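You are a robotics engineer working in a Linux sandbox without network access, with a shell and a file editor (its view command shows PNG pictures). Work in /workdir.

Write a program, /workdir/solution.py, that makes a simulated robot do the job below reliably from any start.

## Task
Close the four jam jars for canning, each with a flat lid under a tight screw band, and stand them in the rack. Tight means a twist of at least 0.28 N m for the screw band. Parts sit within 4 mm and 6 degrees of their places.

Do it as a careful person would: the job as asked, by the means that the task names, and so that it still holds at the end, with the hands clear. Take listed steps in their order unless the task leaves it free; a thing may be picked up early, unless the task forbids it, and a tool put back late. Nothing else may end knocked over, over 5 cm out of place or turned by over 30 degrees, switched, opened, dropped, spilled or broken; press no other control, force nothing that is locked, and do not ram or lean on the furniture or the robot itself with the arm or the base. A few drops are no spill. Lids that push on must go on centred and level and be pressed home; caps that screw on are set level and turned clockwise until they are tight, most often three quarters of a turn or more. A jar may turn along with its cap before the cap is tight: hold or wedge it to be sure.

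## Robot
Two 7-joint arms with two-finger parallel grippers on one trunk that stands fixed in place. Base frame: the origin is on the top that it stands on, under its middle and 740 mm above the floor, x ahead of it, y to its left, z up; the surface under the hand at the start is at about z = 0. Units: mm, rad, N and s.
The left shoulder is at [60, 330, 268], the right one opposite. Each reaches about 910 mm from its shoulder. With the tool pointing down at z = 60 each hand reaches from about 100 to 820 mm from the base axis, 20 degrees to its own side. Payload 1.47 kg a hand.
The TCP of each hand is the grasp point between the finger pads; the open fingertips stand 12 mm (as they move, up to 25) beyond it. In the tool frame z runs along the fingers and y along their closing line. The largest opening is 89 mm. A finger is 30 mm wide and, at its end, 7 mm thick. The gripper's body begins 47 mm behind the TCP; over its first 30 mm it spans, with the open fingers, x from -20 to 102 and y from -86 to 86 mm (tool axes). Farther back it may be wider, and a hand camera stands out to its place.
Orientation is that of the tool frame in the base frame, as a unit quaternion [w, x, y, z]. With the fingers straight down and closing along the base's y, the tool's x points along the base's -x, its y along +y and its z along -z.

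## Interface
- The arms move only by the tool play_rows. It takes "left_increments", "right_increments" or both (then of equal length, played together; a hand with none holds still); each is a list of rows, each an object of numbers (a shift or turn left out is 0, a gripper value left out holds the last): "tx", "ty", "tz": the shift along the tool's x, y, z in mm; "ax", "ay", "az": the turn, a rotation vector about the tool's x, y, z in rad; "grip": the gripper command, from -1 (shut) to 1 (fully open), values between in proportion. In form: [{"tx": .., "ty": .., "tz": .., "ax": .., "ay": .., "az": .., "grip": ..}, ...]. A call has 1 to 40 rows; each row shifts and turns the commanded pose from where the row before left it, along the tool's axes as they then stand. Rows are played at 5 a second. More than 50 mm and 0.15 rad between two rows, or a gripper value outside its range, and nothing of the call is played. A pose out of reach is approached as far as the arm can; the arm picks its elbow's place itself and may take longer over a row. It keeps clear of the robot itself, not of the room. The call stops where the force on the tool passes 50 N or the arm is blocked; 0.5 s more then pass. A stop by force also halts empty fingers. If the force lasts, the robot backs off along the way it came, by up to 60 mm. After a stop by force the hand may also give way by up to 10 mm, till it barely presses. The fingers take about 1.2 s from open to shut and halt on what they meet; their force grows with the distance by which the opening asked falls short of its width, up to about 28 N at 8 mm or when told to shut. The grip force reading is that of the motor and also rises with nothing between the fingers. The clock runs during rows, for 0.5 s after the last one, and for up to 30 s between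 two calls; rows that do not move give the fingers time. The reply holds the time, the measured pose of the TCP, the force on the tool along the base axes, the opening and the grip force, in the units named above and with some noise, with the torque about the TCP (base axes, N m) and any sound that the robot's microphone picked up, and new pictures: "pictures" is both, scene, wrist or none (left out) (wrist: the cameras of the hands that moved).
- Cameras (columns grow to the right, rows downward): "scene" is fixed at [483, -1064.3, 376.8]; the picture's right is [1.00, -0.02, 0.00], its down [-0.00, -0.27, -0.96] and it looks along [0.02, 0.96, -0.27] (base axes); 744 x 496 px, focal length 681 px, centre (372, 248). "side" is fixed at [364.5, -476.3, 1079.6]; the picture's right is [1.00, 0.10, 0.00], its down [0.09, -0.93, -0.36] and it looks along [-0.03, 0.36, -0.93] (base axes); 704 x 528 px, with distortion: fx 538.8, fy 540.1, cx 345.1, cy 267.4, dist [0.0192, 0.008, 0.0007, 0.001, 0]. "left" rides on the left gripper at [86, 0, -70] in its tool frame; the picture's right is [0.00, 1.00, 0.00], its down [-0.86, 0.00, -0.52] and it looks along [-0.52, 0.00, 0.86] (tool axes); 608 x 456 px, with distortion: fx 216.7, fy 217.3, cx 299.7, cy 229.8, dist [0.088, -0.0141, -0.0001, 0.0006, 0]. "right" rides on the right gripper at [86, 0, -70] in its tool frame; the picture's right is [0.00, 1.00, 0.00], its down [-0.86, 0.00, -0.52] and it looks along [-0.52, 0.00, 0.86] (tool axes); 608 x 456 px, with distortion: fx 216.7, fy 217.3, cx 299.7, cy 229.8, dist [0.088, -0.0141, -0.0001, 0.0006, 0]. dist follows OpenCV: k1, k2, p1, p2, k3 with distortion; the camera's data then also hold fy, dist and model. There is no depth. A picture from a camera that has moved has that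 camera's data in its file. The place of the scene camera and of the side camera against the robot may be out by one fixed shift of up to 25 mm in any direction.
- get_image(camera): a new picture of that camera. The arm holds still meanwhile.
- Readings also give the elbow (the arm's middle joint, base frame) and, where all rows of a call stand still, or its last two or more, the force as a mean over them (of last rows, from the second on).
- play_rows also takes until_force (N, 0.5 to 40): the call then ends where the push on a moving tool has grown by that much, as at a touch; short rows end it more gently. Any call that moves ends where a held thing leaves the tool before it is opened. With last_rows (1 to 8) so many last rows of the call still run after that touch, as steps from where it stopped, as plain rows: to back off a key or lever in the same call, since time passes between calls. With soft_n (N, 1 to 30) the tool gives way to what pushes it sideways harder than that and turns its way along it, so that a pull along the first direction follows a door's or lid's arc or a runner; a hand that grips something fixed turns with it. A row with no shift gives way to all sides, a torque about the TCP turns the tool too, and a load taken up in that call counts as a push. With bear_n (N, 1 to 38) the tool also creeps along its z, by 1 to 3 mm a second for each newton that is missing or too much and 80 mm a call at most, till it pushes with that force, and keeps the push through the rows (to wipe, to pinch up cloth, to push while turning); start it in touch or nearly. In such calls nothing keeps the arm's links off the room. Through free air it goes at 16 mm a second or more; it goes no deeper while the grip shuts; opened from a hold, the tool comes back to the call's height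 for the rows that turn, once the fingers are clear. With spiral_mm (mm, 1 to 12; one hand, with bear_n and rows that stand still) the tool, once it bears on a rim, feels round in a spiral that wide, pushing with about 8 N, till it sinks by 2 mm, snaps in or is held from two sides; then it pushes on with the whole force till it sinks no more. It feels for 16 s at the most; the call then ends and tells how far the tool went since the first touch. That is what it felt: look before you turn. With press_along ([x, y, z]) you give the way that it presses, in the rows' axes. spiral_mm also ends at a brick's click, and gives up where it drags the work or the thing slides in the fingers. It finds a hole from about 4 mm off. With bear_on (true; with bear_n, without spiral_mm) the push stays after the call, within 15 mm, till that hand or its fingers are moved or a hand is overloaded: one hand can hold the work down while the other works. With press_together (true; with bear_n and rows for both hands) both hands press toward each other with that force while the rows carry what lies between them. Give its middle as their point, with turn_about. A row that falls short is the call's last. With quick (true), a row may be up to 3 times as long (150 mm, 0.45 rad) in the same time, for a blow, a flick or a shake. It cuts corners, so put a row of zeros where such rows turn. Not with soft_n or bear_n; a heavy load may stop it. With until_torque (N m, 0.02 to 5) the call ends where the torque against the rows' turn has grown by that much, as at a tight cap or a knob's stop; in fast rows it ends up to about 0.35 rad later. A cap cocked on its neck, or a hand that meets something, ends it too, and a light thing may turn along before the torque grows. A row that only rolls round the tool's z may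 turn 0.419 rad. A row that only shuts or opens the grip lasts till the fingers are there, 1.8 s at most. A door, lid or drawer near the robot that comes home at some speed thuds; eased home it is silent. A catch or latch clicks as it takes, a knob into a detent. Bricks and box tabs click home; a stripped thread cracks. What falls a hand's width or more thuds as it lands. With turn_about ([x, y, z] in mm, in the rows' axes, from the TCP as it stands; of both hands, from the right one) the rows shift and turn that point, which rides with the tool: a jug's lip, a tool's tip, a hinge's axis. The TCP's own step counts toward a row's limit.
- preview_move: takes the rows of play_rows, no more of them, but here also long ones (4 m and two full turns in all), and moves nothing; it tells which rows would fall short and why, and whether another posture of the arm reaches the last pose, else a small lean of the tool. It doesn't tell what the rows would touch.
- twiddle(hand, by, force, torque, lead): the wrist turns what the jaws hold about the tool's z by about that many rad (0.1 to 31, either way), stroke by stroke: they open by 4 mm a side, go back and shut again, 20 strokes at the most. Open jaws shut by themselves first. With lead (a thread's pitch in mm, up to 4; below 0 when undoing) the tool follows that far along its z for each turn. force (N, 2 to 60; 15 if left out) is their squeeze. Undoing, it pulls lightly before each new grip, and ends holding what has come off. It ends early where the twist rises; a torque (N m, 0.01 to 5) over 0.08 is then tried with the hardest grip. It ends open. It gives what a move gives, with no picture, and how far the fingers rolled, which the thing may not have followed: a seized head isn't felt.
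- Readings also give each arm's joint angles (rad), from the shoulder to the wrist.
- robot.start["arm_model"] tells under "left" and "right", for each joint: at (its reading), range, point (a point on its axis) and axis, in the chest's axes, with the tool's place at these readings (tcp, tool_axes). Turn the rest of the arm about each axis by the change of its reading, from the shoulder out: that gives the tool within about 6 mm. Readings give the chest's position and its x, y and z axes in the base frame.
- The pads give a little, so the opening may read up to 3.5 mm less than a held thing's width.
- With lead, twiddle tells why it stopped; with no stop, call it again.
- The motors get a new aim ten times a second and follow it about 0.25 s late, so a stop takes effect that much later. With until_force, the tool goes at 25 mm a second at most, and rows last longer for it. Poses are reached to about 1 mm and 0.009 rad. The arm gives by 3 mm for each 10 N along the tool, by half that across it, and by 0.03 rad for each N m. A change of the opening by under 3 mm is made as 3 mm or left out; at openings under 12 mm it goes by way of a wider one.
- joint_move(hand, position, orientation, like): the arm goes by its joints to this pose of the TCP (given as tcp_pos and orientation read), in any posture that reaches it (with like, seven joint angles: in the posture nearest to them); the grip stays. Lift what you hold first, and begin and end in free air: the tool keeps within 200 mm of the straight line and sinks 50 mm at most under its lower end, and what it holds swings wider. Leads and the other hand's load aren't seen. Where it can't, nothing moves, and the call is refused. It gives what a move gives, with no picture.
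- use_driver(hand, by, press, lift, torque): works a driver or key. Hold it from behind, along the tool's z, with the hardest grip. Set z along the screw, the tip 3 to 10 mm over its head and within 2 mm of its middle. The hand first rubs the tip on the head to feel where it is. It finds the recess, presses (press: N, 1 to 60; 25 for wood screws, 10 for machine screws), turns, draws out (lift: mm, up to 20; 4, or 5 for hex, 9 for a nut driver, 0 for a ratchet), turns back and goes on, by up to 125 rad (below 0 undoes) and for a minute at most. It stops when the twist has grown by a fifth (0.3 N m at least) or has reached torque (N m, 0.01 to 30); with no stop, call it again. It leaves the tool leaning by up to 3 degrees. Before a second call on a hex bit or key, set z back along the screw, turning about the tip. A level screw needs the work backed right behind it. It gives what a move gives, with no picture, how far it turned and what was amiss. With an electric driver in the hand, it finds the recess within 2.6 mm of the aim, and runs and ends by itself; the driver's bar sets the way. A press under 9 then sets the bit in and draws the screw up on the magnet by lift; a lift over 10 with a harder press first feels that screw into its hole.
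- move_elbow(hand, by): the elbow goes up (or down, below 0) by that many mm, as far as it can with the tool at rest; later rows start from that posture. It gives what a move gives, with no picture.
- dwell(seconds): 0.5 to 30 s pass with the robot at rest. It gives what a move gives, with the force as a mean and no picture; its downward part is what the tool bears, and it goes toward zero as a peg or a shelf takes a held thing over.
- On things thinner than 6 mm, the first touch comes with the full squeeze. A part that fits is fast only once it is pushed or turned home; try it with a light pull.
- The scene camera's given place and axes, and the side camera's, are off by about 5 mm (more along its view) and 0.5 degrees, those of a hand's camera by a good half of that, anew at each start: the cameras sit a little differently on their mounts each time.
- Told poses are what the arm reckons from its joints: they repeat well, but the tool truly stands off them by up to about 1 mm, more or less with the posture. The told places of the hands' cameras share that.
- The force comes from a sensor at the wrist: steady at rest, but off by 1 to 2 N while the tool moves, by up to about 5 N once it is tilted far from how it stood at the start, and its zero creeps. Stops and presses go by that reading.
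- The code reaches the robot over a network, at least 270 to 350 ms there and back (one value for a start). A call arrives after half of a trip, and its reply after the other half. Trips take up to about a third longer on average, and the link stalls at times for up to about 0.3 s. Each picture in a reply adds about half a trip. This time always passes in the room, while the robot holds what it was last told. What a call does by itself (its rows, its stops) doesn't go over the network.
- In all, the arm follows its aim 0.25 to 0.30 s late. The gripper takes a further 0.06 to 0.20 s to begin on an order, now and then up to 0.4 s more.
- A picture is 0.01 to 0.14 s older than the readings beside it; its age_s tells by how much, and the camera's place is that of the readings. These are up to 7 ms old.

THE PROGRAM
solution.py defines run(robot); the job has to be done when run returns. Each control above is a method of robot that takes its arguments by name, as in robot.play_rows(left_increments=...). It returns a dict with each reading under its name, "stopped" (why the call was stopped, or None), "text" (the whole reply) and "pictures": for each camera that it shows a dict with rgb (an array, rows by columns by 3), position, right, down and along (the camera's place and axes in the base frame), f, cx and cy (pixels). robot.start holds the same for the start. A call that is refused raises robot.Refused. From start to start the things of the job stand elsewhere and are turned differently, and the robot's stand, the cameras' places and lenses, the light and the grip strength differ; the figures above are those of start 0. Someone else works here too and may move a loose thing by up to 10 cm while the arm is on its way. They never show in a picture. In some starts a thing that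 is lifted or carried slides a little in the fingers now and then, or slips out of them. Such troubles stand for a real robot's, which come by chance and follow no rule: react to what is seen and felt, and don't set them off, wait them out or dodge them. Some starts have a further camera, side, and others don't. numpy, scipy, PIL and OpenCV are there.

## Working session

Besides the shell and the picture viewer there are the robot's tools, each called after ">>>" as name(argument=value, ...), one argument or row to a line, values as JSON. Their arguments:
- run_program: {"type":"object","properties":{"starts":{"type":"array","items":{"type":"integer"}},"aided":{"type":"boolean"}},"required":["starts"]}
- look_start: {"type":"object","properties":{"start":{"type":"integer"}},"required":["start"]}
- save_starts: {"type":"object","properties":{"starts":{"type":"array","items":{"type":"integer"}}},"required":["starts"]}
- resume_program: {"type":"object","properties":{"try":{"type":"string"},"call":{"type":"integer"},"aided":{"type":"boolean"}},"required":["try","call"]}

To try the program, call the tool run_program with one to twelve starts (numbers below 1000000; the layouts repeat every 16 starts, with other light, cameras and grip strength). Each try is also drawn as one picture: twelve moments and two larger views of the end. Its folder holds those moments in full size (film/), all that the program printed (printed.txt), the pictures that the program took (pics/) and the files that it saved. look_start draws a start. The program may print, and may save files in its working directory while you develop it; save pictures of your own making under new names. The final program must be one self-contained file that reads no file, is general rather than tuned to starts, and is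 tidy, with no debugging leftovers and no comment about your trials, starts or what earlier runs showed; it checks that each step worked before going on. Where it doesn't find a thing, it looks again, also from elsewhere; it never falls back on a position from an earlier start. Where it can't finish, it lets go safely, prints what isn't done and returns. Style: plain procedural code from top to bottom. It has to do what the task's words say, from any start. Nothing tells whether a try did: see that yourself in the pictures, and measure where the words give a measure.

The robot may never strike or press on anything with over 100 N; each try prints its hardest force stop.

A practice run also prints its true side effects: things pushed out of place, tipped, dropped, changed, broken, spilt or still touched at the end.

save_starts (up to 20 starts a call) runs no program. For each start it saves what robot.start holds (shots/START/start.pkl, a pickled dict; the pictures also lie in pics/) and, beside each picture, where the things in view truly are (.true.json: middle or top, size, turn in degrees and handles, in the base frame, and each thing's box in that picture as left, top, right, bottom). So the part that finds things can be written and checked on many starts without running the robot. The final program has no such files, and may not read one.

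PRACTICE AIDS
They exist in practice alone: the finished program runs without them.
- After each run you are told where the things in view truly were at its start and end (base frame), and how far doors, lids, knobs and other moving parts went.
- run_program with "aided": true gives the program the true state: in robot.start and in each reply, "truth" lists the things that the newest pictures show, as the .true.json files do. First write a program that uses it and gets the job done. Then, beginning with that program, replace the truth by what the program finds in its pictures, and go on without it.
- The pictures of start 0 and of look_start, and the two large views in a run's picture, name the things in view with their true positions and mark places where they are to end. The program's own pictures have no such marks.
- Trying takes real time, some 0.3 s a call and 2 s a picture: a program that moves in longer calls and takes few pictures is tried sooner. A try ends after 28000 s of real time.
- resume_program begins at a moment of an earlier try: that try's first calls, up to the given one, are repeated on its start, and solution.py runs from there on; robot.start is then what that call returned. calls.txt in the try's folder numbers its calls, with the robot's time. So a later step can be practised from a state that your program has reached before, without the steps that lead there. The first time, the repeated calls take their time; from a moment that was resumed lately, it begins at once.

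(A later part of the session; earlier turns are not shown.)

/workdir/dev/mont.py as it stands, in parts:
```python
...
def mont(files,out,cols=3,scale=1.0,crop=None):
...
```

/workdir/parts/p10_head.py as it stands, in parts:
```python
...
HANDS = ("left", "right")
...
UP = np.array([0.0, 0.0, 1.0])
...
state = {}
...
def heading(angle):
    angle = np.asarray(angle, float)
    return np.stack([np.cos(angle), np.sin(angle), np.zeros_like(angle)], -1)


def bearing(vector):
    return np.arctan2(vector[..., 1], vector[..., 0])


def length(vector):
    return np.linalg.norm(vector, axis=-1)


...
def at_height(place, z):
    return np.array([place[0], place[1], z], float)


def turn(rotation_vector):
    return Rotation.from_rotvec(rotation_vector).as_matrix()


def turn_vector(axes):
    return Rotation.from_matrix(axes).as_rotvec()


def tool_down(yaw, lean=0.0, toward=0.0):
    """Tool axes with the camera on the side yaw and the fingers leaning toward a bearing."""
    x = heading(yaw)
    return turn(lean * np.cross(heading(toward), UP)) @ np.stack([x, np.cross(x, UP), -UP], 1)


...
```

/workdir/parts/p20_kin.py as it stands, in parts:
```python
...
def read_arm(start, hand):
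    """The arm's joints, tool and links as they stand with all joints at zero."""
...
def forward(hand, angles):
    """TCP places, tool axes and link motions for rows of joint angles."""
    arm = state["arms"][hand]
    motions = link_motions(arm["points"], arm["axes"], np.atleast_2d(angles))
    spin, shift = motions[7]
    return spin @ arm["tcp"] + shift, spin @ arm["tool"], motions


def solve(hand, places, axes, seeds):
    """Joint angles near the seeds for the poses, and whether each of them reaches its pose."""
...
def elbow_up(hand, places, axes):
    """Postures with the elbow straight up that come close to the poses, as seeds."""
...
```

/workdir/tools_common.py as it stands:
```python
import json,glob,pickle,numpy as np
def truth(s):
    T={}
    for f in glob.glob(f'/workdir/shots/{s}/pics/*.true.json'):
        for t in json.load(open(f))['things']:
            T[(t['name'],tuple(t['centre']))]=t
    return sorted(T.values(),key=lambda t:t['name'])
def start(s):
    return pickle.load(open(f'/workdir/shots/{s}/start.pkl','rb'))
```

```bash
cd /workdir; cat > dev/mot0.py <<'E'
import time, pickle
def call(name,**a):
    t=time.time(); r=getattr(state['robot'],name)(**a); state['n']+=1
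    if 'left_tcp_pos' in r: state['r']=r
    h=a.get('hand') or ('left' if 'left_increments' in a else 'right')
    if 'left_tcp_pos' in r:
        R=pose(h)[1]
        ex={k:v for k,v in r.items() if k not in state['keys'] and k!='truth' and 'joints allow' not in k and 'mean force' not in k and 'stopped in' not in k}
        print(f"[{state['n']}] {name[:5]} {h[0]} t={r['time']} ({time.time()-t:.0f}s) p={r[h+'_tcp_pos']} yaw={np.degrees(bearing(R[:,0])):.1f} F={r[h+'_force']} T={r[h+'_torque']} w={r[h+'_gripper_width']} gf={r[h+'_grip_force']} {(r['stopped'] or '')[:90]}",ex or '')
    return r
def pose(h):
    r=state['r']; q=r[h+'_orientation']
    return np.array(r[h+'_tcp_pos'],float), Rotation.from_quat([q[1],q[2],q[3],q[0]]).as_matrix()
def joints(h): return np.array(state['r'][h+'_joint angles'])
def play(h,rows,**k): return call('play_rows',**{h+'_increments':rows},**k)
def slide(h,p,R=None,step=45,**k):
    p0,R0=pose(h); R=R0 if R is None else R; p=np.array(p,float); a=turn_vector(R0.T@R)
    n=int(max(1,np.ceil(length(p-p0)/step),np.ceil(length(a)/0.14)))
    rows=[dict(zip(('tx','ty','tz','ax','ay','az'),map(float,[*((R0@turn(a*i/n)).T@(p-p0)/n),*(a/n)]))) for i in range(n)]
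    return play(h,rows,**k)
def grip(h,w,**k): return play(h,[{'grip':w/44.5-1}],**k)
def swing(h,q):
    p,R,_=forward(h,q); x=Rotation.from_matrix(R[0]).as_quat()
    r=call('joint_move',hand=h,position=p[0].tolist(),orientation=[x[3],x[0],x[1],x[2]],like=list(map(float,q)))
    print('      perr',(pose(h)[0]-p[0]).round(1),'qerr',(joints(h)-q).round(2)); return r
def go(h,p,roll=0.):
    p=np.array(p,float); R=tool_down(bearing(p-state['arms'][h]['shoulder'])+roll)
    q,ok=solve(h,p[None],R[None],elbow_up(h,p[None],R[None])); swing(h,q[0]); return R
def tr(near,rad=45):
    print('      ',[(t['name'][-4:],t['centre'],t['yaw'],t['tilt'],t['foot_top_z']) for t in state['r'].get('truth',[]) if np.hypot(t['centre'][0]-near[0],t['centre'][1]-near[1])<rad])
def init(robot):
    state.update(robot=robot,r=robot.start,n=0,keys=set(robot.start)); state['arms']={h:read_arm(robot.start,h) for h in HANDS}
E
cat parts/p10_head.py parts/p20_kin.py dev/mot0.py > solution.py; cat >> solution.py <<'E'
def run(robot):
    init(robot); h='left'; g='right'; J=[574,42]
    slide(h,at_height(pose(h)[0],380)); go(g,[330,-420,350])
    go(h,[450,50,380]); R=go(h,[690,48,120]); slide(h,[690,48,42],R); grip(h,50); slide(h,[690,48,125],R)
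    slide(h,J+[125],R); slide(h,J+[105],R); slide(h,J+[90],R,step=2,until_force=3); tr(J); grip(h,72); slide(h,J+[150],R); tr(J)
    R=go(h,[246,-204,150]); slide(h,[246,-204,23],R); grip(h,0); slide(h,[246,-204,150],R)
    R=go(h,J+[150],2.2); slide(h,J+[106],R); slide(h,J+[85],R,step=2,until_force=4); tr(J)
    play(h,[{'az':0.3}]*14,bear_n=7,until_torque=0.12); tr(J); print(joints(h))
    grip(h,72); play(h,[{'az':-0.4}]*10); grip(h,0); tr(J)
    play(h,[{'az':0.3}]*10,bear_n=7,until_torque=0.12); tr(J); print(joints(h))
    p,R=pose(h); slide(h,p+[0,0,20]); call('dwell',seconds=0.5); print(state['r']['left_mean force']); slide(h,p+[0,0,160]); tr(J)
    M=np.array([380,-120,190.]); a=np.radians(110); G=tool_down(a+np.pi,1.4,a); P=M-8*heading(a)
    P0=P-70*G[:,2]
    q,ok=solve(g,P0[None],G[None],[-0.3,0.3,0.45,2.2,1.1,1.5,0.6]); print(q,ok); swing(g,q[0])
    go(h,at_height(M,158+p[2]),1.0); tr(M)
    slide(g,P,G,pictures='both'); tr(M); call('get_image',camera='left')
    grip(g,0); tr(M); print(state['r']['left_force'],state['r']['left_torque'])
    for k in range(14):
        play(h,[{'az':0.04}]); tr(M); print('      holder',state['r']['right_force'],state['r']['right_torque'],state['r']['right_gripper_width'])
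    call('get_image',camera='side')
    grip(g,89); slide(g,P0,G); tr(M)
    R=go(h,J+[200]); slide(h,J+[100],R); slide(h,J+[80],R,step=3,until_force=4); grip(h,80); slide(h,J+[150],R)
    print(' '*2500)
E
```

```text
(no output)
```

>>> run_program(
  starts=[4,20],
  aided=true,
)

```text
start 4: the program ran to its end; ended at 97 s after 54 calls; force stops 0; side effects: none; picture: runs/006_start4/film.png
truly, at the start (base frame, mm): canning rack middle [387.0, 2.0, 27.0], turned 70.0 degrees; strawberry jam jar middle [210.0, 68.0, 38.0], turned 113.0 degrees; flat lid middle [110.0, 48.0, 22.0], turned 0.0 degrees; strawberry jam jar middle [574.0, 42.0, 38.0], turned 17.0 degrees; flat lid middle [690.0, 48.0, 22.0], turned 0.0 degrees; strawberry jam jar middle [94.0, -192.0, 38.0], turned -96.0 degrees; flat lid middle [110.0, -48.0, 22.0], turned 0.0 degrees; strawberry jam jar middle [605.0, -89.0, 38.0], turned -88.0 degrees; flat lid middle [690.0, -48.0, 22.0], turned 0.0 degrees; screw band middle [17.0, -96.0, 7.0], turned -99.0 degrees; screw band middle [763.0, 179.0, 7.0], turned 174.0 degrees; screw band middle [246.0, -204.0, 7.0], turned 133.0 degrees; screw band middle [807.0, -62.0, 7.0], turned -2.0 degrees; leaflet middle [441.0, 308.0, 133.0], turned -13.0 degrees
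truly, at the end (base frame, mm): canning rack middle [387.0, 2.0, 27.0], turned 70.0 degrees; strawberry jam jar middle [210.0, 68.0, 38.0], turned 113.0 degrees; flat lid middle [110.0, 48.0, 22.0], turned 0.0 degrees; strawberry jam jar middle [574.0, 42.0, 38.0], turned 39.0 degrees; flat lid middle [574.0, 43.0, 76.0], turned 22.0 degrees; strawberry jam jar middle [94.0, -192.0, 38.0], turned -96.0 degrees; flat lid middle [110.0, -48.0, 22.0], turned 0.0 degrees; strawberry jam jar middle [605.0, -89.0, 38.0], turned -88.0 degrees; flat lid middle [690.0, -48.0, 22.0], turned 0.0 degrees; screw band middle [17.0, -96.0, 7.0], turned -99.0 degrees; screw band middle [763.0, 179.0, 7.0], turned 174.0 degrees; screw band middle [574.0, 42.0, 73.0], turned -41.0 degrees; screw band middle [807.0, -62.0, 7.0], turned -2.0 degrees; leaflet middle [441.0, 308.0, 133.0], turned -13.0 degrees

start 20: the program ran to its end; ended at 98 s after 54 calls; force stops 0; side effects: none; picture: runs/006_start20/film.png
truly, at the start (base frame, mm): canning rack middle [387.0, 2.0, 27.0], turned 70.0 degrees; strawberry jam jar middle [210.0, 68.0, 38.0], turned 113.0 degrees; flat lid middle [110.0, 48.0, 22.0], turned 0.0 degrees; strawberry jam jar middle [574.0, 42.0, 38.0], turned 17.0 degrees; flat lid middle [690.0, 48.0, 22.0], turned 0.0 degrees; strawberry jam jar middle [94.0, -192.0, 38.0], turned -96.0 degrees; flat lid middle [110.0, -48.0, 22.0], turned 0.0 degrees; strawberry jam jar middle [605.0, -89.0, 38.0], turned -88.0 degrees; flat lid middle [690.0, -48.0, 22.0], turned 0.0 degrees; screw band middle [17.0, -96.0, 7.0], turned -99.0 degrees; screw band middle [763.0, 179.0, 7.0], turned 174.0 degrees; screw band middle [246.0, -204.0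, 7.0], turned 133.0 degrees; screw band middle [807.0, -62.0, 7.0], turned -2.0 degrees; leaflet middle [441.0, 308.0, 133.0], turned -13.0 degrees
truly, at the end (base frame, mm): canning rack middle [387.0, 2.0, 27.0], turned 70.0 degrees; strawberry jam jar middle [210.0, 68.0, 38.0], turned 113.0 degrees; flat lid middle [110.0, 48.0, 22.0], turned 0.0 degrees; strawberry jam jar middle [573.0, 43.0, 38.0], turned 44.0 degrees; flat lid middle [573.0, 43.0, 76.0], turned 28.0 degrees; strawberry jam jar middle [94.0, -192.0, 38.0], turned -96.0 degrees; flat lid middle [110.0, -48.0, 22.0], turned 0.0 degrees; strawberry jam jar middle [605.0, -89.0, 38.0], turned -88.0 degrees; flat lid middle [690.0, -48.0, 22.0], turned 0.0 degrees; screw band middle [17.0, -96.0, 7.0], turned -99.0 degrees; screw band middle [763.0, 179.0, 7.0], turned 174.0 degrees; screw band middle [573.0, 43.0, 73.0], turned -37.0 degrees; screw band middle [807.0, -62.0, 7.0], turned -2.0 degrees; leaflet middle [441.0, 308.0, 133.0], turned -13.0 degrees
```

```bash
cd /workdir; ls runs; cut -c1-260 runs/*_start4/printed.txt | tail -n 0; cut -c1-240 $(ls -d runs/*_start4 | tail -1)/printed.txt
```

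```text
002_start4
003_start4
004_start4
006_start20
006_start4
[1] play_ l t=1.3 (1s) p=[434.1, 159.2, 379.6] yaw=180.0 F=[-0.5, 0.0, -0.3] T=[0.0, -0.07, -0.01] w=88.8 gf=0.1  
[2] joint r t=5.0 (3s) p=[330.0, -419.9, 349.7] yaw=-18.5 F=[-0.3, 0.0, 0.3] T=[0.0, -0.04, 0.0] w=88.8 gf=0.2  
      perr [ 0.   0.1 -0.3] qerr [ 0.01  0.   -0.01 -0.   -0.01  0.    0.01]
[3] joint l t=9.0 (3s) p=[449.5, 49.7, 379.5] yaw=-35.7 F=[-0.4, 0.2, 0.2] T=[-0.03, -0.06, -0.01] w=88.8 gf=0.0  
      perr [-0.5 -0.3 -0.5] qerr [-0. -0.  0.  0. -0. -0. -0.]
[4] joint l t=11.1 (2s) p=[690.3, 48.0, 119.8] yaw=-24.2 F=[-0.2, -0.2, 0.2] T=[0.02, -0.05, 0.0] w=88.8 gf=0.2  
      perr [ 0.3 -0.  -0.2] qerr [-0.    0.01  0.   -0.01 -0.    0.01 -0.  ]
[5] play_ l t=12.3 (1s) p=[689.5, 47.7, 42.0] yaw=-24.2 F=[-0.1, -0.3, 0.8] T=[0.04, -0.02, -0.02] w=88.8 gf=0.0  
[6] play_ l t=14.9 (3s) p=[689.4, 47.7, 42.2] yaw=-24.0 F=[-0.3, 0.2, 0.5] T=[-0.03, -0.02, 0.0] w=53.2 gf=15.0  
[7] play_ l t=16.2 (2s) p=[689.9, 48.1, 124.5] yaw=-23.9 F=[-0.2, -0.3, -0.1] T=[0.04, -0.03, -0.01] w=53.2 gf=15.0  
[8] play_ l t=17.8 (2s) p=[574.2, 43.3, 125.4] yaw=-24.3 F=[0.1, -0.3, -0.2] T=[0.04, 0.02, 0.01] w=53.2 gf=14.8  
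[9] play_ l t=18.8 (1s) p=[574.3, 41.1, 106.0] yaw=-24.3 F=[-0.4, 0.1, 0.2] T=[-0.02, -0.07, 0.0] w=53.2 gf=15.2  
[10] play_ l t=21.2 (3s) p=[574.3, 42.1, 95.6] yaw=-23.8 F=[-0.4, 0.2, 0.6] T=[-0.03, -0.06, 0.0] w=53.2 gf=15.2 stopped in row 8 (left hand): the force on the tool changed by as much as was asked; the c 
       [(' jar', [574.0, 42.0, 38.0], 17.0, 0, [0.0, 76.0]), (' lid', [574.0, 42.0, 76.0], 0.0, 0, [74.0, 78.0])]
[11] play_ l t=22.7 (2s) p=[574.3, 42.1, 95.6] yaw=-23.8 F=[-0.1, 0.2, 0.1] T=[-0.03, -0.02, -0.01] w=72.0 gf=0.0  
[12] play_ l t=23.9 (1s) p=[573.1, 41.9, 149.5] yaw=-24.3 F=[-0.3, 0.3, -0.5] T=[-0.06, -0.04, 0.0] w=72.0 gf=0.0  
       [(' jar', [574.0, 42.0, 38.0], 17.0, 0, [0.0, 76.0]), (' lid', [574.0, 42.0, 76.0], 0.0, 0, [74.0, 78.0])]
[13] joint l t=25.8 (2s) p=[246.3, -203.8, 149.8] yaw=-70.9 F=[0.0, 0.5, 0.2] T=[-0.07, -0.02, 0.0] w=72.0 gf=0.1  
      perr [ 0.3  0.2 -0.2] qerr [ 0.01 -0.   -0.01  0.    0.   -0.   -0.  ]
[14] play_ l t=27.2 (1s) p=[245.7, -204.3, 23.2] yaw=-70.8 F=[-0.6, 0.3, 0.0] T=[-0.06, -0.1, 0.0] w=72.0 gf=0.1  
[15] play_ l t=29.4 (3s) p=[245.6, -204.0, 23.0] yaw=-70.8 F=[-0.1, 0.4, 0.4] T=[-0.07, -0.01, 0.0] w=60.4 gf=26.2  
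[16] play_ l t=31.0 (2s) p=[245.9, -204.1, 149.9] yaw=-70.8 F=[-0.2, 0.5, 0.2] T=[-0.08, -0.03, 0.0] w=60.4 gf=26.3  
[17] joint l t=34.5 (5s) p=[574.6, 42.3, 150.0] yaw=96.8 F=[0.0, 0.4, -0.6] T=[-0.07, -0.01, 0.0] w=60.4 gf=26.6  
      perr [ 0.6  0.3 -0. ] qerr [ 0.01 -0.   -0.01 -0.    0.01 -0.   -0.01]
[18] play_ l t=36.3 (3s) p=[574.2, 41.1, 107.1] yaw=96.6 F=[0.0, 0.4, -0.1] T=[-0.07, 0.01, -0.01] w=60.4 gf=26.3  
[19] play_ l t=39.1 (4s) p=[573.5, 42.2, 93.7] yaw=96.6 F=[-0.7, 0.7, 0.5] T=[-0.08, -0.05, -0.01] w=60.4 gf=27.0 stopped in row 10 (left hand): the force on the tool changed by as much as was asked; the  
       [(' jar', [573.0, 42.0, 38.0], 18.0, 0, [0.0, 77.0]), (' lid', [573.0, 42.0, 76.0], 1.0, 0, [73.0, 78.0]), ('band', [573.0, 42.0, 78.0], -60.0, 0, [71.0, 86.0])]
[20] play_ l t=44.0 (13s) p=[574.8, 40.5, 90.3] yaw=-144.0 F=[-1.3, 0.5, 6.6] T=[-0.09, -0.14, 0.03] w=60.4 gf=26.5  
       [(' jar', [574.0, 40.0, 38.0], -25.0, 0, [0.0, 76.0]), (' lid', [574.0, 40.0, 76.0], -42.0, 0, [74.0, 78.0]), ('band', [574.0, 40.0, 76.0], 60.0, 0, [68.0, 83.0])]
[-0.065  0.682  0.714  1.674 -0.522  0.981 -1.677]
[21] play_ l t=46.6 (4s) p=[574.1, 40.9, 88.8] yaw=-143.8 F=[0.1, 0.0, 0.6] T=[-0.02, -0.01, 0.01] w=71.6 gf=0.1  
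[22] play_ l t=49.5 (2s) p=[573.4, 42.2, 84.8] yaw=85.5 F=[0.0, 0.5, 0.2] T=[-0.07, 0.01, 0.0] w=71.6 gf=0.1  
[23] play_ l t=51.6 (3s) p=[573.5, 42.4, 85.0] yaw=85.4 F=[0.5, 0.1, 0.4] T=[-0.04, 0.03, 0.01] w=60.4 gf=26.4  
       [(' jar', [573.0, 40.0, 38.0], -25.0, 0, [0.0, 76.0]), (' lid', [573.0, 40.0, 76.0], -42.0, 0, [74.0, 78.0]), ('band', [573.0, 40.0, 76.0], 60.0, 0, [68.0, 83.0])]
[24] play_ l t=55.7 (9s) p=[573.5, 41.7, 82.4] yaw=-86.7 F=[-3.3, 1.8, 7.0] T=[0.04, 0.08, 0.05] w=60.4 gf=26.6  
       [(' jar', [573.0, 44.0, 38.0], -49.0, 0, [0.0, 76.0]), (' lid', [573.0, 44.0, 76.0], -66.0, 0, [74.0, 78.0]), ('band', [573.0, 44.0, 73.0], -112.0, 0, [66.0, 81.0])]
[ 0.11   0.616  0.483  1.696 -0.353  0.915 -0.778]
[25] play_ l t=56.9 (3s) p=[573.4, 43.0, 97.9] yaw=-86.7 F=[0.3, 0.3, -2.1] T=[-0.05, 0.04, 0.0] w=60.4 gf=26.8  
[26] dwell r t=58.3 (2s) p=[330.0, -419.9, 349.7] yaw=-18.4 F=[-0.1, 0.3, 0.2] T=[-0.03, 0.0, -0.01] w=88.8 gf=0.0  
[0.1, 0.25, -2.46]
[27] play_ l t=60.1 (4s) p=[572.8, 41.6, 242.3] yaw=-86.7 F=[0.2, 0.3, -2.2] T=[-0.05, 0.03, 0.0] w=60.4 gf=26.2  
       [(' jar', [572.0, 44.0, 198.0], -49.0, 0, [160.0, 236.0]), (' lid', [572.0, 43.0, 235.0], -66.0, 0, [233.0, 238.0]), ('band', [572.0, 44.0, 233.0], -112.0, 0, [226.0, 241.0])]
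[[-0.51123155  0.29230508  0.29098589  2.21981231  0.95125339  1.70453927
   0.57193597]] [ True]
[28] joint r t=62.2 (3s) p=[406.0, -192.0, 201.8] yaw=-71.5 F=[0.5, -2.1, -5.8] T=[0.82, 0.24, -0.05] w=88.8 gf=0.0  
      perr [-0.3  0.3 -0.1] qerr [ 0.02 -0.   -0.02  0.    0.    0.    0.  ]
[29] joint l t=65.3 (9s) p=[379.4, -119.6, 240.9] yaw=2.6 F=[0.2, 0.4, -2.3] T=[-0.05, 0.03, 0.0] w=60.4 gf=26.3  
      perr [-0.6  0.4  0.5] qerr [-0.03 -0.    0.03 -0.   -0.01  0.    0.01]
       [(' jar', [377.0, -120.0, 196.0], 40.0, 0, [158.0, 235.0]), (' lid', [377.0, -119.0, 234.0], 23.0, 0, [232.0, 237.0]), ('band', [377.0, -120.0, 232.0], -23.0, 0, [224.0, 239.0])]
[30] play_ r t=66.6 (3s) p=[382.6, -127.2, 190.4] yaw=-70.8 F=[1.1, -2.0, -5.6] T=[0.78, 0.25, 0.02] w=88.8 gf=0.0  
       [(' jar', [377.0, -120.0, 196.0], 40.0, 0, [158.0, 234.0]), (' lid', [378.0, -120.0, 234.0], 23.0, 0, [232.0, 236.0]), ('band', [377.0, -120.0, 232.0], -23.0, 0, [224.0, 239.0])]
[32] play_ r t=69.8 (6s) p=[382.1, -127.9, 189.9] yaw=-68.7 F=[-0.7, -4.6, -5.4] T=[0.92, 0.27, -0.03] w=57.6 gf=26.6  
       [(' jar', [378.0, -119.0, 196.0], 40.0, 1, [158.0, 235.0]), (' lid', [378.0, -119.0, 234.0], 23.0, 1, [231.0, 236.0]), ('band', [378.0, -119.0, 232.0], -23.0, 1, [224.0, 239.0])]
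[1.2, 2.8, -2.6] [-0.04, -0.15, 0.04]
[33] play_ l t=70.9 (3s) p=[380.3, -119.1, 240.5] yaw=0.6 F=[1.6, 2.1, -2.4] T=[0.26, -0.08, 0.04] w=60.4 gf=26.6  
       [(' jar', [379.0, -119.0, 196.0], 40.0, 1, [157.0, 235.0]), (' lid', [378.0, -119.0, 234.0], 23.0, 1, [231.0, 237.0]), ('band', [378.0, -119.0, 231.0], -25.0, 1, [224.0, 239.0])]
      holder [-0.9, -4.0, -5.5] [0.54, 0.17, -0.03] 57.6
[34] play_ l t=71.9 (3s) p=[380.4, -119.2, 240.5] yaw=-1.7 F=[1.7, 2.8, -2.5] T=[0.08, -0.13, 0.05] w=60.4 gf=26.2  
       [(' jar', [379.0, -119.0, 196.0], 40.0, 1, [157.0, 235.0]), (' lid', [379.0, -119.0, 234.0], 23.0, 1, [231.0, 237.0]), ('band', [378.0, -119.0, 231.0], -27.0, 1, [224.0, 239.0])]
      holder [-0.6, -4.6, -5.2] [0.76, 0.26, 0.01] 57.6
[35] play_ l t=73.0 (3s) p=[380.2, -119.3, 240.4] yaw=-3.8 F=[2.0, 1.6, -1.6] T=[0.2, 0.07, 0.02] w=60.4 gf=26.6  
       [(' jar', [379.0, -119.0, 196.0], 40.0, 1, [157.0, 235.0]), (' lid', [378.0, -119.0, 234.0], 23.0, 1, [231.0, 236.0]), ('band', [378.0, -119.0, 231.0], -29.0, 1, [223.0, 239.0])]
      holder [-0.6, -3.8, -5.4] [0.59, 0.09, 0.04] 57.6
[36] play_ l t=74.0 (4s) p=[380.1, -119.1, 240.6] yaw=-6.2 F=[2.1, 2.2, -2.2] T=[0.1, 0.01, 0.04] w=60.4 gf=26.5  
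       [(' jar', [378.0, -119.0, 196.0], 40.0, 1, [157.0, 235.0]), (' lid', [378.0, -118.0, 234.0], 23.0, 1, [231.0, 237.0]), ('band', [378.0, -119.0, 231.0], -32.0, 1, [224.0, 239.0])]
      holder [-1.2, -3.8, -5.3] [0.66, 0.12, -0.02] 57.6
[37] play_ l t=75.0 (3s) p=[380.3, -119.4, 240.5] yaw=-8.3 F=[2.0, 2.3, -2.4] T=[0.1, -0.13, 0.04] w=60.4 gf=26.3  
       [(' jar', [379.0, -119.0, 196.0], 40.0, 1, [158.0, 235.0]), (' lid', [379.0, -119.0, 234.0], 23.0, 1, [231.0, 237.0]), ('band', [378.0, -119.0, 231.0], -34.0, 1, [224.0, 239.0])]
      holder [-1.2, -3.9, -5.3] [0.69, 0.26, -0.03] 57.6
[38] play_ l t=76.1 (3s) p=[380.1, -119.3, 240.4] yaw=-11.0 F=[1.8, 2.2, -2.7] T=[0.12, -0.19, 0.04] w=60.4 gf=26.6  
       [(' jar', [378.0, -119.0, 196.0], 40.0, 1, [158.0, 235.0]), (' lid', [378.0, -118.0, 234.0], 23.0, 1, [231.0, 237.0]), ('band', [378.0, -119.0, 231.0], -36.0, 1, [224.0, 239.0])]
      holder [-1.1, -3.9, -5.5] [0.77, 0.3, 0.01] 57.6
[39] play_ l t=77.2 (3s) p=[380.2, -119.1, 240.5] yaw=-13.1 F=[2.7, 2.2, -2.8] T=[0.15, -0.05, 0.17] w=60.4 gf=26.2  
       [(' jar', [379.0, -119.0, 196.0], 40.0, 1, [158.0, 235.0]), (' lid', [378.0, -118.0, 234.0], 23.0, 1, [231.0, 237.0]), ('band', [378.0, -118.0, 231.0], -39.0, 1, [224.0, 239.0])]
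      holder [-1.8, -3.6, -5.1] [0.67, 0.16, -0.15] 57.6
[40] play_ l t=78.2 (3s) p=[380.4, -119.3, 240.3] yaw=-14.7 F=[2.5, 1.2, -2.1] T=[0.14, -0.13, 0.4] w=60.4 gf=26.3  
       [(' jar', [379.0, -119.0, 196.0], 39.0, 1, [157.0, 234.0]), (' lid', [379.0, -118.0, 234.0], 23.0, 1, [231.0, 236.0]), ('band', [378.0, -119.0, 231.0], -40.0, 1, [223.0, 239.0])]
      holder [-1.5, -3.3, -5.6] [0.68, 0.22, -0.34] 57.6
[41] play_ l t=79.3 (2s) p=[380.1, -119.9, 240.5] yaw=-17.0 F=[1.1, 1.8, -2.1] T=[0.04, -0.05, 0.46] w=60.4 gf=26.7  
       [(' jar', [379.0, -119.0, 196.0], 39.0, 1, [157.0, 235.0]), (' lid', [379.0, -119.0, 234.0], 22.0, 1, [231.0, 236.0]), ('band', [379.0, -119.0, 231.0], -40.0, 1, [223.0, 239.0])]
      holder [0.1, -3.8, -5.4] [0.75, 0.21, -0.39] 57.6
[42] play_ l t=80.3 (3s) p=[379.8, -119.5, 240.7] yaw=-19.7 F=[-0.5, 1.5, -2.1] T=[0.02, -0.05, 0.42] w=60.4 gf=27.2  
       [(' jar', [379.0, -119.0, 196.0], 39.0, 1, [158.0, 235.0]), (' lid', [379.0, -119.0, 234.0], 23.0, 1, [231.0, 237.0]), ('band', [379.0, -119.0, 231.0], -40.0, 1, [224.0, 239.0])]
      holder [0.9, -3.3, -5.4] [0.81, 0.22, -0.39] 57.6
[43] play_ l t=81.4 (3s) p=[380.1, -119.9, 240.4] yaw=-22.0 F=[0.6, 1.9, -0.8] T=[-0.03, -0.04, 0.32] w=60.4 gf=26.1  
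       [(' jar', [379.0, -119.0, 196.0], 39.0, 1, [157.0, 234.0]), (' lid', [379.0, -119.0, 233.0], 23.0, 1, [231.0, 236.0]), ('band', [378.0, -119.0, 231.0], -40.0, 1, [223.0, 239.0])]
      holder [0.1, -3.7, -5.4] [0.8, 0.19, -0.3] 57.6
[44] play_ l t=82.4 (3s) p=[379.6, -119.8, 240.2] yaw=-24.4 F=[0.1, 2.4, -0.3] T=[-0.01, -0.01, 0.19] w=60.0 gf=25.1  
       [(' jar', [379.0, -119.0, 196.0], 40.0, 1, [157.0, 234.0]), (' lid', [379.0, -119.0, 233.0], 23.0, 1, [231.0, 236.0]), ('band', [379.0, -119.0, 231.0], -40.0, 1, [223.0, 239.0])]
      holder [1.3, -4.1, -5.6] [0.83, 0.25, -0.11] 57.6
[45] play_ l t=83.5 (3s) p=[380.0, -120.0, 240.5] yaw=-26.8 F=[-0.8, 2.8, -0.5] T=[-0.02, 0.01, 0.21] w=59.6 gf=24.3  
       [(' jar', [379.0, -119.0, 196.0], 40.0, 1, [157.0, 234.0]), (' lid', [379.0, -119.0, 234.0], 23.0, 1, [231.0, 236.0]), ('band', [379.0, -119.0, 231.0], -40.0, 1, [223.0, 239.0])]
      holder [1.8, -4.3, -5.6] [0.82, 0.26, -0.16] 57.6
[46] play_ l t=84.5 (3s) p=[380.4, -119.9, 240.7] yaw=-28.7 F=[-0.3, 1.5, -0.4] T=[-0.1, -0.03, 0.49] w=59.6 gf=24.7  
       [(' jar', [379.0, -119.0, 196.0], 39.0, 1, [157.0, 234.0]), (' lid', [379.0, -119.0, 234.0], 22.0, 1, [231.0, 236.0]), ('band', [379.0, -119.0, 231.0], -41.0, 1, [223.0, 239.0])]
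      holder [1.2, -3.0, -5.6] [0.81, 0.23, -0.45] 57.6
[48] play_ r t=86.7 (4s) p=[383.0, -127.5, 189.4] yaw=-69.3 F=[1.2, -2.1, -5.4] T=[0.75, 0.24, 0.04] w=88.8 gf=0.0  
[49] play_ r t=87.9 (2s) p=[405.1, -192.6, 202.1] yaw=-69.9 F=[1.0, -2.2, -5.5] T=[0.77, 0.23, 0.03] w=88.8 gf=0.1  
       [(' jar', [379.0, -119.0, 195.0], 38.0, 1, [157.0, 234.0]), (' lid', [379.0, -119.0, 233.0], 22.0, 1, [230.0, 236.0]), ('band', [379.0, -119.0, 231.0], -41.0, 1, [223.0, 238.0])]
[50] joint l t=89.5 (4s) p=[574.5, 42.9, 200.0] yaw=-29.3 F=[-0.2, 0.2, -1.9] T=[-0.03, -0.02, 0.0] w=59.6 gf=24.6  
      perr [0.5 0.9 0. ] qerr [ 0.02  0.   -0.03 -0.    0.02  0.   -0.01]
[51] play_ l t=90.9 (3s) p=[573.7, 41.1, 100.4] yaw=-29.3 F=[-0.2, 0.4, -1.7] T=[-0.06, -0.04, 0.01] w=59.6 gf=24.1  
[52] play_ l t=93.4 (6s) p=[574.2, 41.9, 83.0] yaw=-29.3 F=[-0.5, 0.5, -2.0] T=[-0.07, -0.01, 0.0] w=59.6 gf=24.0 stopped in row 7 (left hand): the force on the tool changed by as much as was asked; the c 
[53] play_ l t=95.1 (3s) p=[574.5, 41.8, 83.1] yaw=-29.3 F=[-0.2, 0.3, -0.1] T=[-0.03, -0.03, 0.0] w=79.6 gf=0.1  
[54] play_ l t=96.5 (1s) p=[573.3, 41.8, 150.8] yaw=-29.3 F=[-0.4, 0.5, 0.5] T=[-0.08, -0.05, 0.0] w=79.6 gf=0.0  
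                                                                                                                                                                                                                                                
```

```bash
cd /workdir
grep -E '^\[(10|19|20|24|32|3[5-9]|4[0-6])\]' runs/006_start20/printed.txt | cut -c1-150; sed -n '/^\[24\]/,+1p;/^\[46\]/,+1p' runs/006_start20/printed.txt | grep jar
cat > parts/p40_cam.py <<'E'

# ---------------------------------------------------------------- pictures

def project(picture, points):
    """Pixel places of points; those that the lens cannot show land far outside."""
    local = (points - picture["position"]) @ picture["axes"]
    depth = np.maximum(local[..., 2], 1e-6)
    x, y = local[..., 0] / depth, local[..., 1] / depth
    square = x * x + y * y
    k1, k2, p1, p2, k3 = picture.get("dist", np.zeros(5))
    gain = 1 + square * (k1 + square * (k2 + square * k3))
    column = picture["cx"] + picture["f"] * (x * gain + 2 * p1 * x * y + p2 * (square + 2 * x * x))
    row = picture["cy"] + picture["fy"] * (y * gain + 2 * p2 * x * y + p1 * (square + 2 * y * y))
    return np.where((square < 3.5)[..., None], np.stack([column, row], -1), -1e4)


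def sample(image, pixels):
    """Values of a float image at pixel places; not a number outside it."""
    grid = pixels.reshape(-1, pixels.shape[-2], 2).astype(np.float32)
    values = [cv2.remap(image, part, None, cv2.INTER_LINEAR, borderValue=(np.nan,) * 4)
              for part in np.array_split(grid, len(grid) // 30000 + 1)]
    return np.concatenate(values).reshape(pixels.shape[:-1] + image.shape[2:])


def ramp(values, zero, one):
    return np.clip((values - zero) / (one - zero), 0, 1)

E
cat > dev/t_col.py <<'E'
import sys,os; sys.path[:0]=['dev','.']
from tools_common import *; from mont import mont
exec(''.join(open('parts/'+f).read() for f in ('p10_head.py','p20_kin.py','p40_cam.py')))
np.set_printoptions(precision=2,suppress=True,linewidth=160)
rows={}
for s in sorted(map(int,os.listdir('shots'))):
    d=start(s); T=truth(s); L=[t for t in T if t['name']=='leaflet'][0]
    C=np.mean([t['centre'] for t in T if t['name']=='flat lid'],0)*[1,1,0]
    for k,p in d['pictures'].items():
        p['axes']=np.stack([p['right'],p['down'],p['along']],1); p.setdefault('fy',p['f'])
        im=np.log(p['rgb'].astype(np.float32)+6)
        f=np.dstack([im[...,0]-im[...,1],im[...,1]-im[...,2],im[...,1]])
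        g=np.random.default_rng(0).uniform(-1,1,(500,3))
        w=np.nanmedian(sample(f,project(p,C+g*[250,250,0])),0)
        a=np.radians(L['yaw']); u=heading(a); n=heading(a+np.pi/2); t=(g[:,1:2]+1)/2
        P=np.array(L['centre'])*[1,1,0]+g[:,:1]*200*u+n*(-96+134*t)+UP*265*t
        l=np.nanmedian(sample(f,project(p,P)),0)
        rows.setdefault(k,[]).append([*w,*(l-w)])
for k,v in rows.items(): print(k); print(np.nanpercentile(v,[0,10,50,90,100],0))
E
python3 dev/t_col.py 2>/dev/null
```

```text
[10] play_ l t=20.8 (3s) p=[574.4, 41.3, 95.6] yaw=-24.0 F=[-0.6, -0.3, 0.5] T=[0.0, -0.03, 0.0] w=53.2 gf=16.6 stopped in row 7 (left hand): the forc
[19] play_ l t=39.5 (4s) p=[573.7, 41.4, 94.3] yaw=96.6 F=[-0.9, -1.1, 0.8] T=[-0.03, 0.01, 0.0] w=60.4 gf=26.7 stopped in row 9 (left hand): the forc
[20] play_ l t=44.4 (12s) p=[574.4, 40.5, 91.2] yaw=-144.1 F=[-1.9, -0.5, 5.7] T=[0.09, 0.09, 0.05] w=60.4 gf=26.3  
[24] play_ l t=55.7 (10s) p=[574.1, 40.3, 83.7] yaw=-86.9 F=[-2.3, 0.1, 6.2] T=[0.15, 0.0, 0.03] w=60.4 gf=25.9  
[32] play_ r t=69.6 (6s) p=[382.7, -128.2, 189.9] yaw=-68.4 F=[0.6, -1.1, 1.6] T=[-0.33, -0.01, 0.17] w=57.6 gf=26.0  
[35] play_ l t=73.1 (3s) p=[379.5, -119.9, 241.3] yaw=-3.9 F=[-0.9, 0.4, -3.0] T=[0.04, -0.02, 0.56] w=60.4 gf=26.9  
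[36] play_ l t=74.1 (3s) p=[380.0, -119.4, 241.3] yaw=-6.3 F=[0.4, -0.2, -2.8] T=[0.09, 0.01, 0.47] w=60.4 gf=26.7  
[37] play_ l t=75.2 (3s) p=[379.5, -119.6, 241.4] yaw=-8.7 F=[-1.2, 0.0, -2.6] T=[-0.03, 0.03, 0.38] w=60.0 gf=25.3  
[38] play_ l t=76.3 (2s) p=[380.1, -119.8, 241.3] yaw=-11.0 F=[-0.7, 0.7, -2.4] T=[-0.01, -0.05, 0.25] w=60.0 gf=24.9  
[39] play_ l t=77.3 (2s) p=[379.9, -119.9, 241.4] yaw=-13.0 F=[-1.3, 0.4, -2.7] T=[-0.1, -0.08, 0.33] w=59.5 gf=24.2  
[40] play_ l t=78.3 (3s) p=[380.3, -119.7, 241.3] yaw=-15.1 F=[-0.6, -0.7, -3.1] T=[0.01, -0.09, 0.74] w=59.2 gf=24.2  
[41] play_ l t=79.4 (3s) p=[380.1, -120.0, 241.4] yaw=-17.6 F=[-1.0, 0.1, -2.9] T=[-0.08, -0.07, 0.89] w=59.5 gf=24.3  
[42] play_ l t=80.4 (3s) p=[379.9, -120.2, 241.5] yaw=-20.4 F=[-1.7, -0.8, -2.7] T=[-0.05, -0.02, 0.75] w=59.5 gf=24.3  
[43] play_ l t=81.5 (3s) p=[379.9, -120.0, 241.5] yaw=-22.6 F=[-0.9, -0.4, -3.1] T=[-0.01, 0.03, 0.76] w=59.5 gf=24.0  
[44] play_ l t=82.5 (3s) p=[380.1, -119.7, 241.5] yaw=-24.7 F=[-1.1, -0.1, -3.5] T=[-0.07, -0.02, 0.92] w=59.5 gf=24.2  
[45] play_ l t=83.5 (3s) p=[380.0, -119.5, 241.4] yaw=-26.8 F=[-1.6, 0.4, -3.0] T=[-0.09, -0.08, 0.98] w=59.5 gf=24.5  
[46] play_ l t=84.6 (3s) p=[380.1, -119.8, 241.4] yaw=-29.4 F=[0.2, 0.3, -3.4] T=[-0.03, -0.09, 0.84] w=60.0 gf=25.4  
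       [(' jar', [574.0, 41.0, 38.0], -35.0, 0, [0.0, 76.0]), (' lid', [574.0, 42.0, 76.0], -51.0, 0, [74.0, 78.0]), ('band', [574.0, 41.0, 73.0], -112.0, 0, [66.0, 81.0])]
       [(' jar', [379.0, -119.0, 196.0], 44.0, 1, [157.0, 234.0]), (' lid', [379.0, -119.0, 233.0], 28.0, 1, [231.0, 236.0]), ('band', [379.0, -119.0, 231.0], -37.0, 1, [223.0, 238.0])]
scene
[[ 0.17  0.13  4.27 -0.29 -0.31  0.03]
 [ 0.22  0.18  4.38 -0.28 -0.29  0.24]
 [ 0.3   0.31  4.6  -0.24 -0.21  0.47]
 [ 0.36  0.38  4.73 -0.18 -0.12  0.64]
 [ 0.46  0.45  4.88 -0.14 -0.08  0.68]]
right
[[ 0.22  0.22  4.23 -0.29 -0.3  -1.7 ]
 [ 0.25  0.24  4.4  -0.28 -0.29 -0.16]
 [ 0.3   0.31  4.65 -0.24 -0.24  0.32]
 [ 0.38  0.38  4.76 -0.2  -0.18  0.64]
 [ 0.4   0.4   4.85 -0.18 -0.13  0.72]]
left
[[ 0.16  0.12  4.34 -0.28 -0.3  -0.6 ]
 [ 0.26  0.26  4.47 -0.27 -0.29  0.05]
 [ 0.3   0.33  4.58 -0.25 -0.26  0.34]
 [ 0.36  0.4   4.75 -0.22 -0.21  0.55]
 [ 0.39  0.43  4.92 -0.16 -0.07  0.63]]
side
[[ 0.1   0.02  3.93 -0.36 -0.42  0.33]
 [ 0.25  0.23  4.11 -0.29 -0.32  0.36]
 [ 0.33  0.35  4.31 -0.27 -0.28  0.57]
 [ 0.38  0.41  4.48 -0.21 -0.13  0.7 ]
 [ 0.42  0.48  4.58 -0.03  0.01  1.14]]
```

```bash
cd /workdir; cat > dev/t_geo.py <<'E'
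import sys,os; sys.path[:0]=['dev','.']
from tools_common import *; from mont import mont
exec(''.join(open('parts/'+f).read() for f in ('p10_head.py','p20_kin.py','p40_cam.py')))
out=[]
for s,k in ((0,'scene'),(1,'scene'),(22,'scene'),(4,'left')):
    d=start(s); T=truth(s); L=[t for t in T if t['name']=='leaflet'][0]; lids=[t for t in T if t['name']=='flat lid']
    C=np.mean([t['centre'] for t in lids],0)*[1,1,0]
    p=d['pictures'][k]; p['axes']=np.stack([p['right'],p['down'],p['along']],1); p.setdefault('fy',p['f'])
    im=p['rgb'].copy()
    a=np.radians(L['yaw']); u=heading(a); n=heading(a+np.pi/2); c=np.array(L['centre'])*[1,1,0]
    def line(A,B,col):
        for q in project(p,np.linspace(A,B,40)).astype(int): cv2.circle(im,tuple(map(int,q)),1,col,-1)
    Q=[c-210*u-96*n,c+210*u-96*n,c+210*u+38*n+265*UP,c-210*u+38*n+265*UP]
    for i in range(4): line(Q[i],Q[i-1],(255,0,0))
    line(c-210*u+96*n,c+210*u+96*n,(255,0,255))
    a=np.radians(lids[0]['yaw']); u=heading(a); n=heading(a+np.pi/2)
    for o,col in ((450,(0,255,0)),(500,(0,255,255))): line(C+o*n-700*u,C+o*n+700*u,col)
    line(C+500*n-700*u+UP*400,C+500*n+700*u+UP*400,(0,255,255))
    l=np.log(p['rgb'].astype(np.float32)+6)
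    f=np.dstack([128+300*(l[...,0]-l[...,1]),128+600*(2*l[...,1]-l[...,0]-l[...,2]),128-150*(l[...,0]-l[...,2])]).clip(0,255).astype(np.uint8)
    out+=[im]+([f] if s in (1,4) else [])
mont(out,'view/m.png',2)
E
python3 dev/t_geo.py
```

```text
(no output)
```

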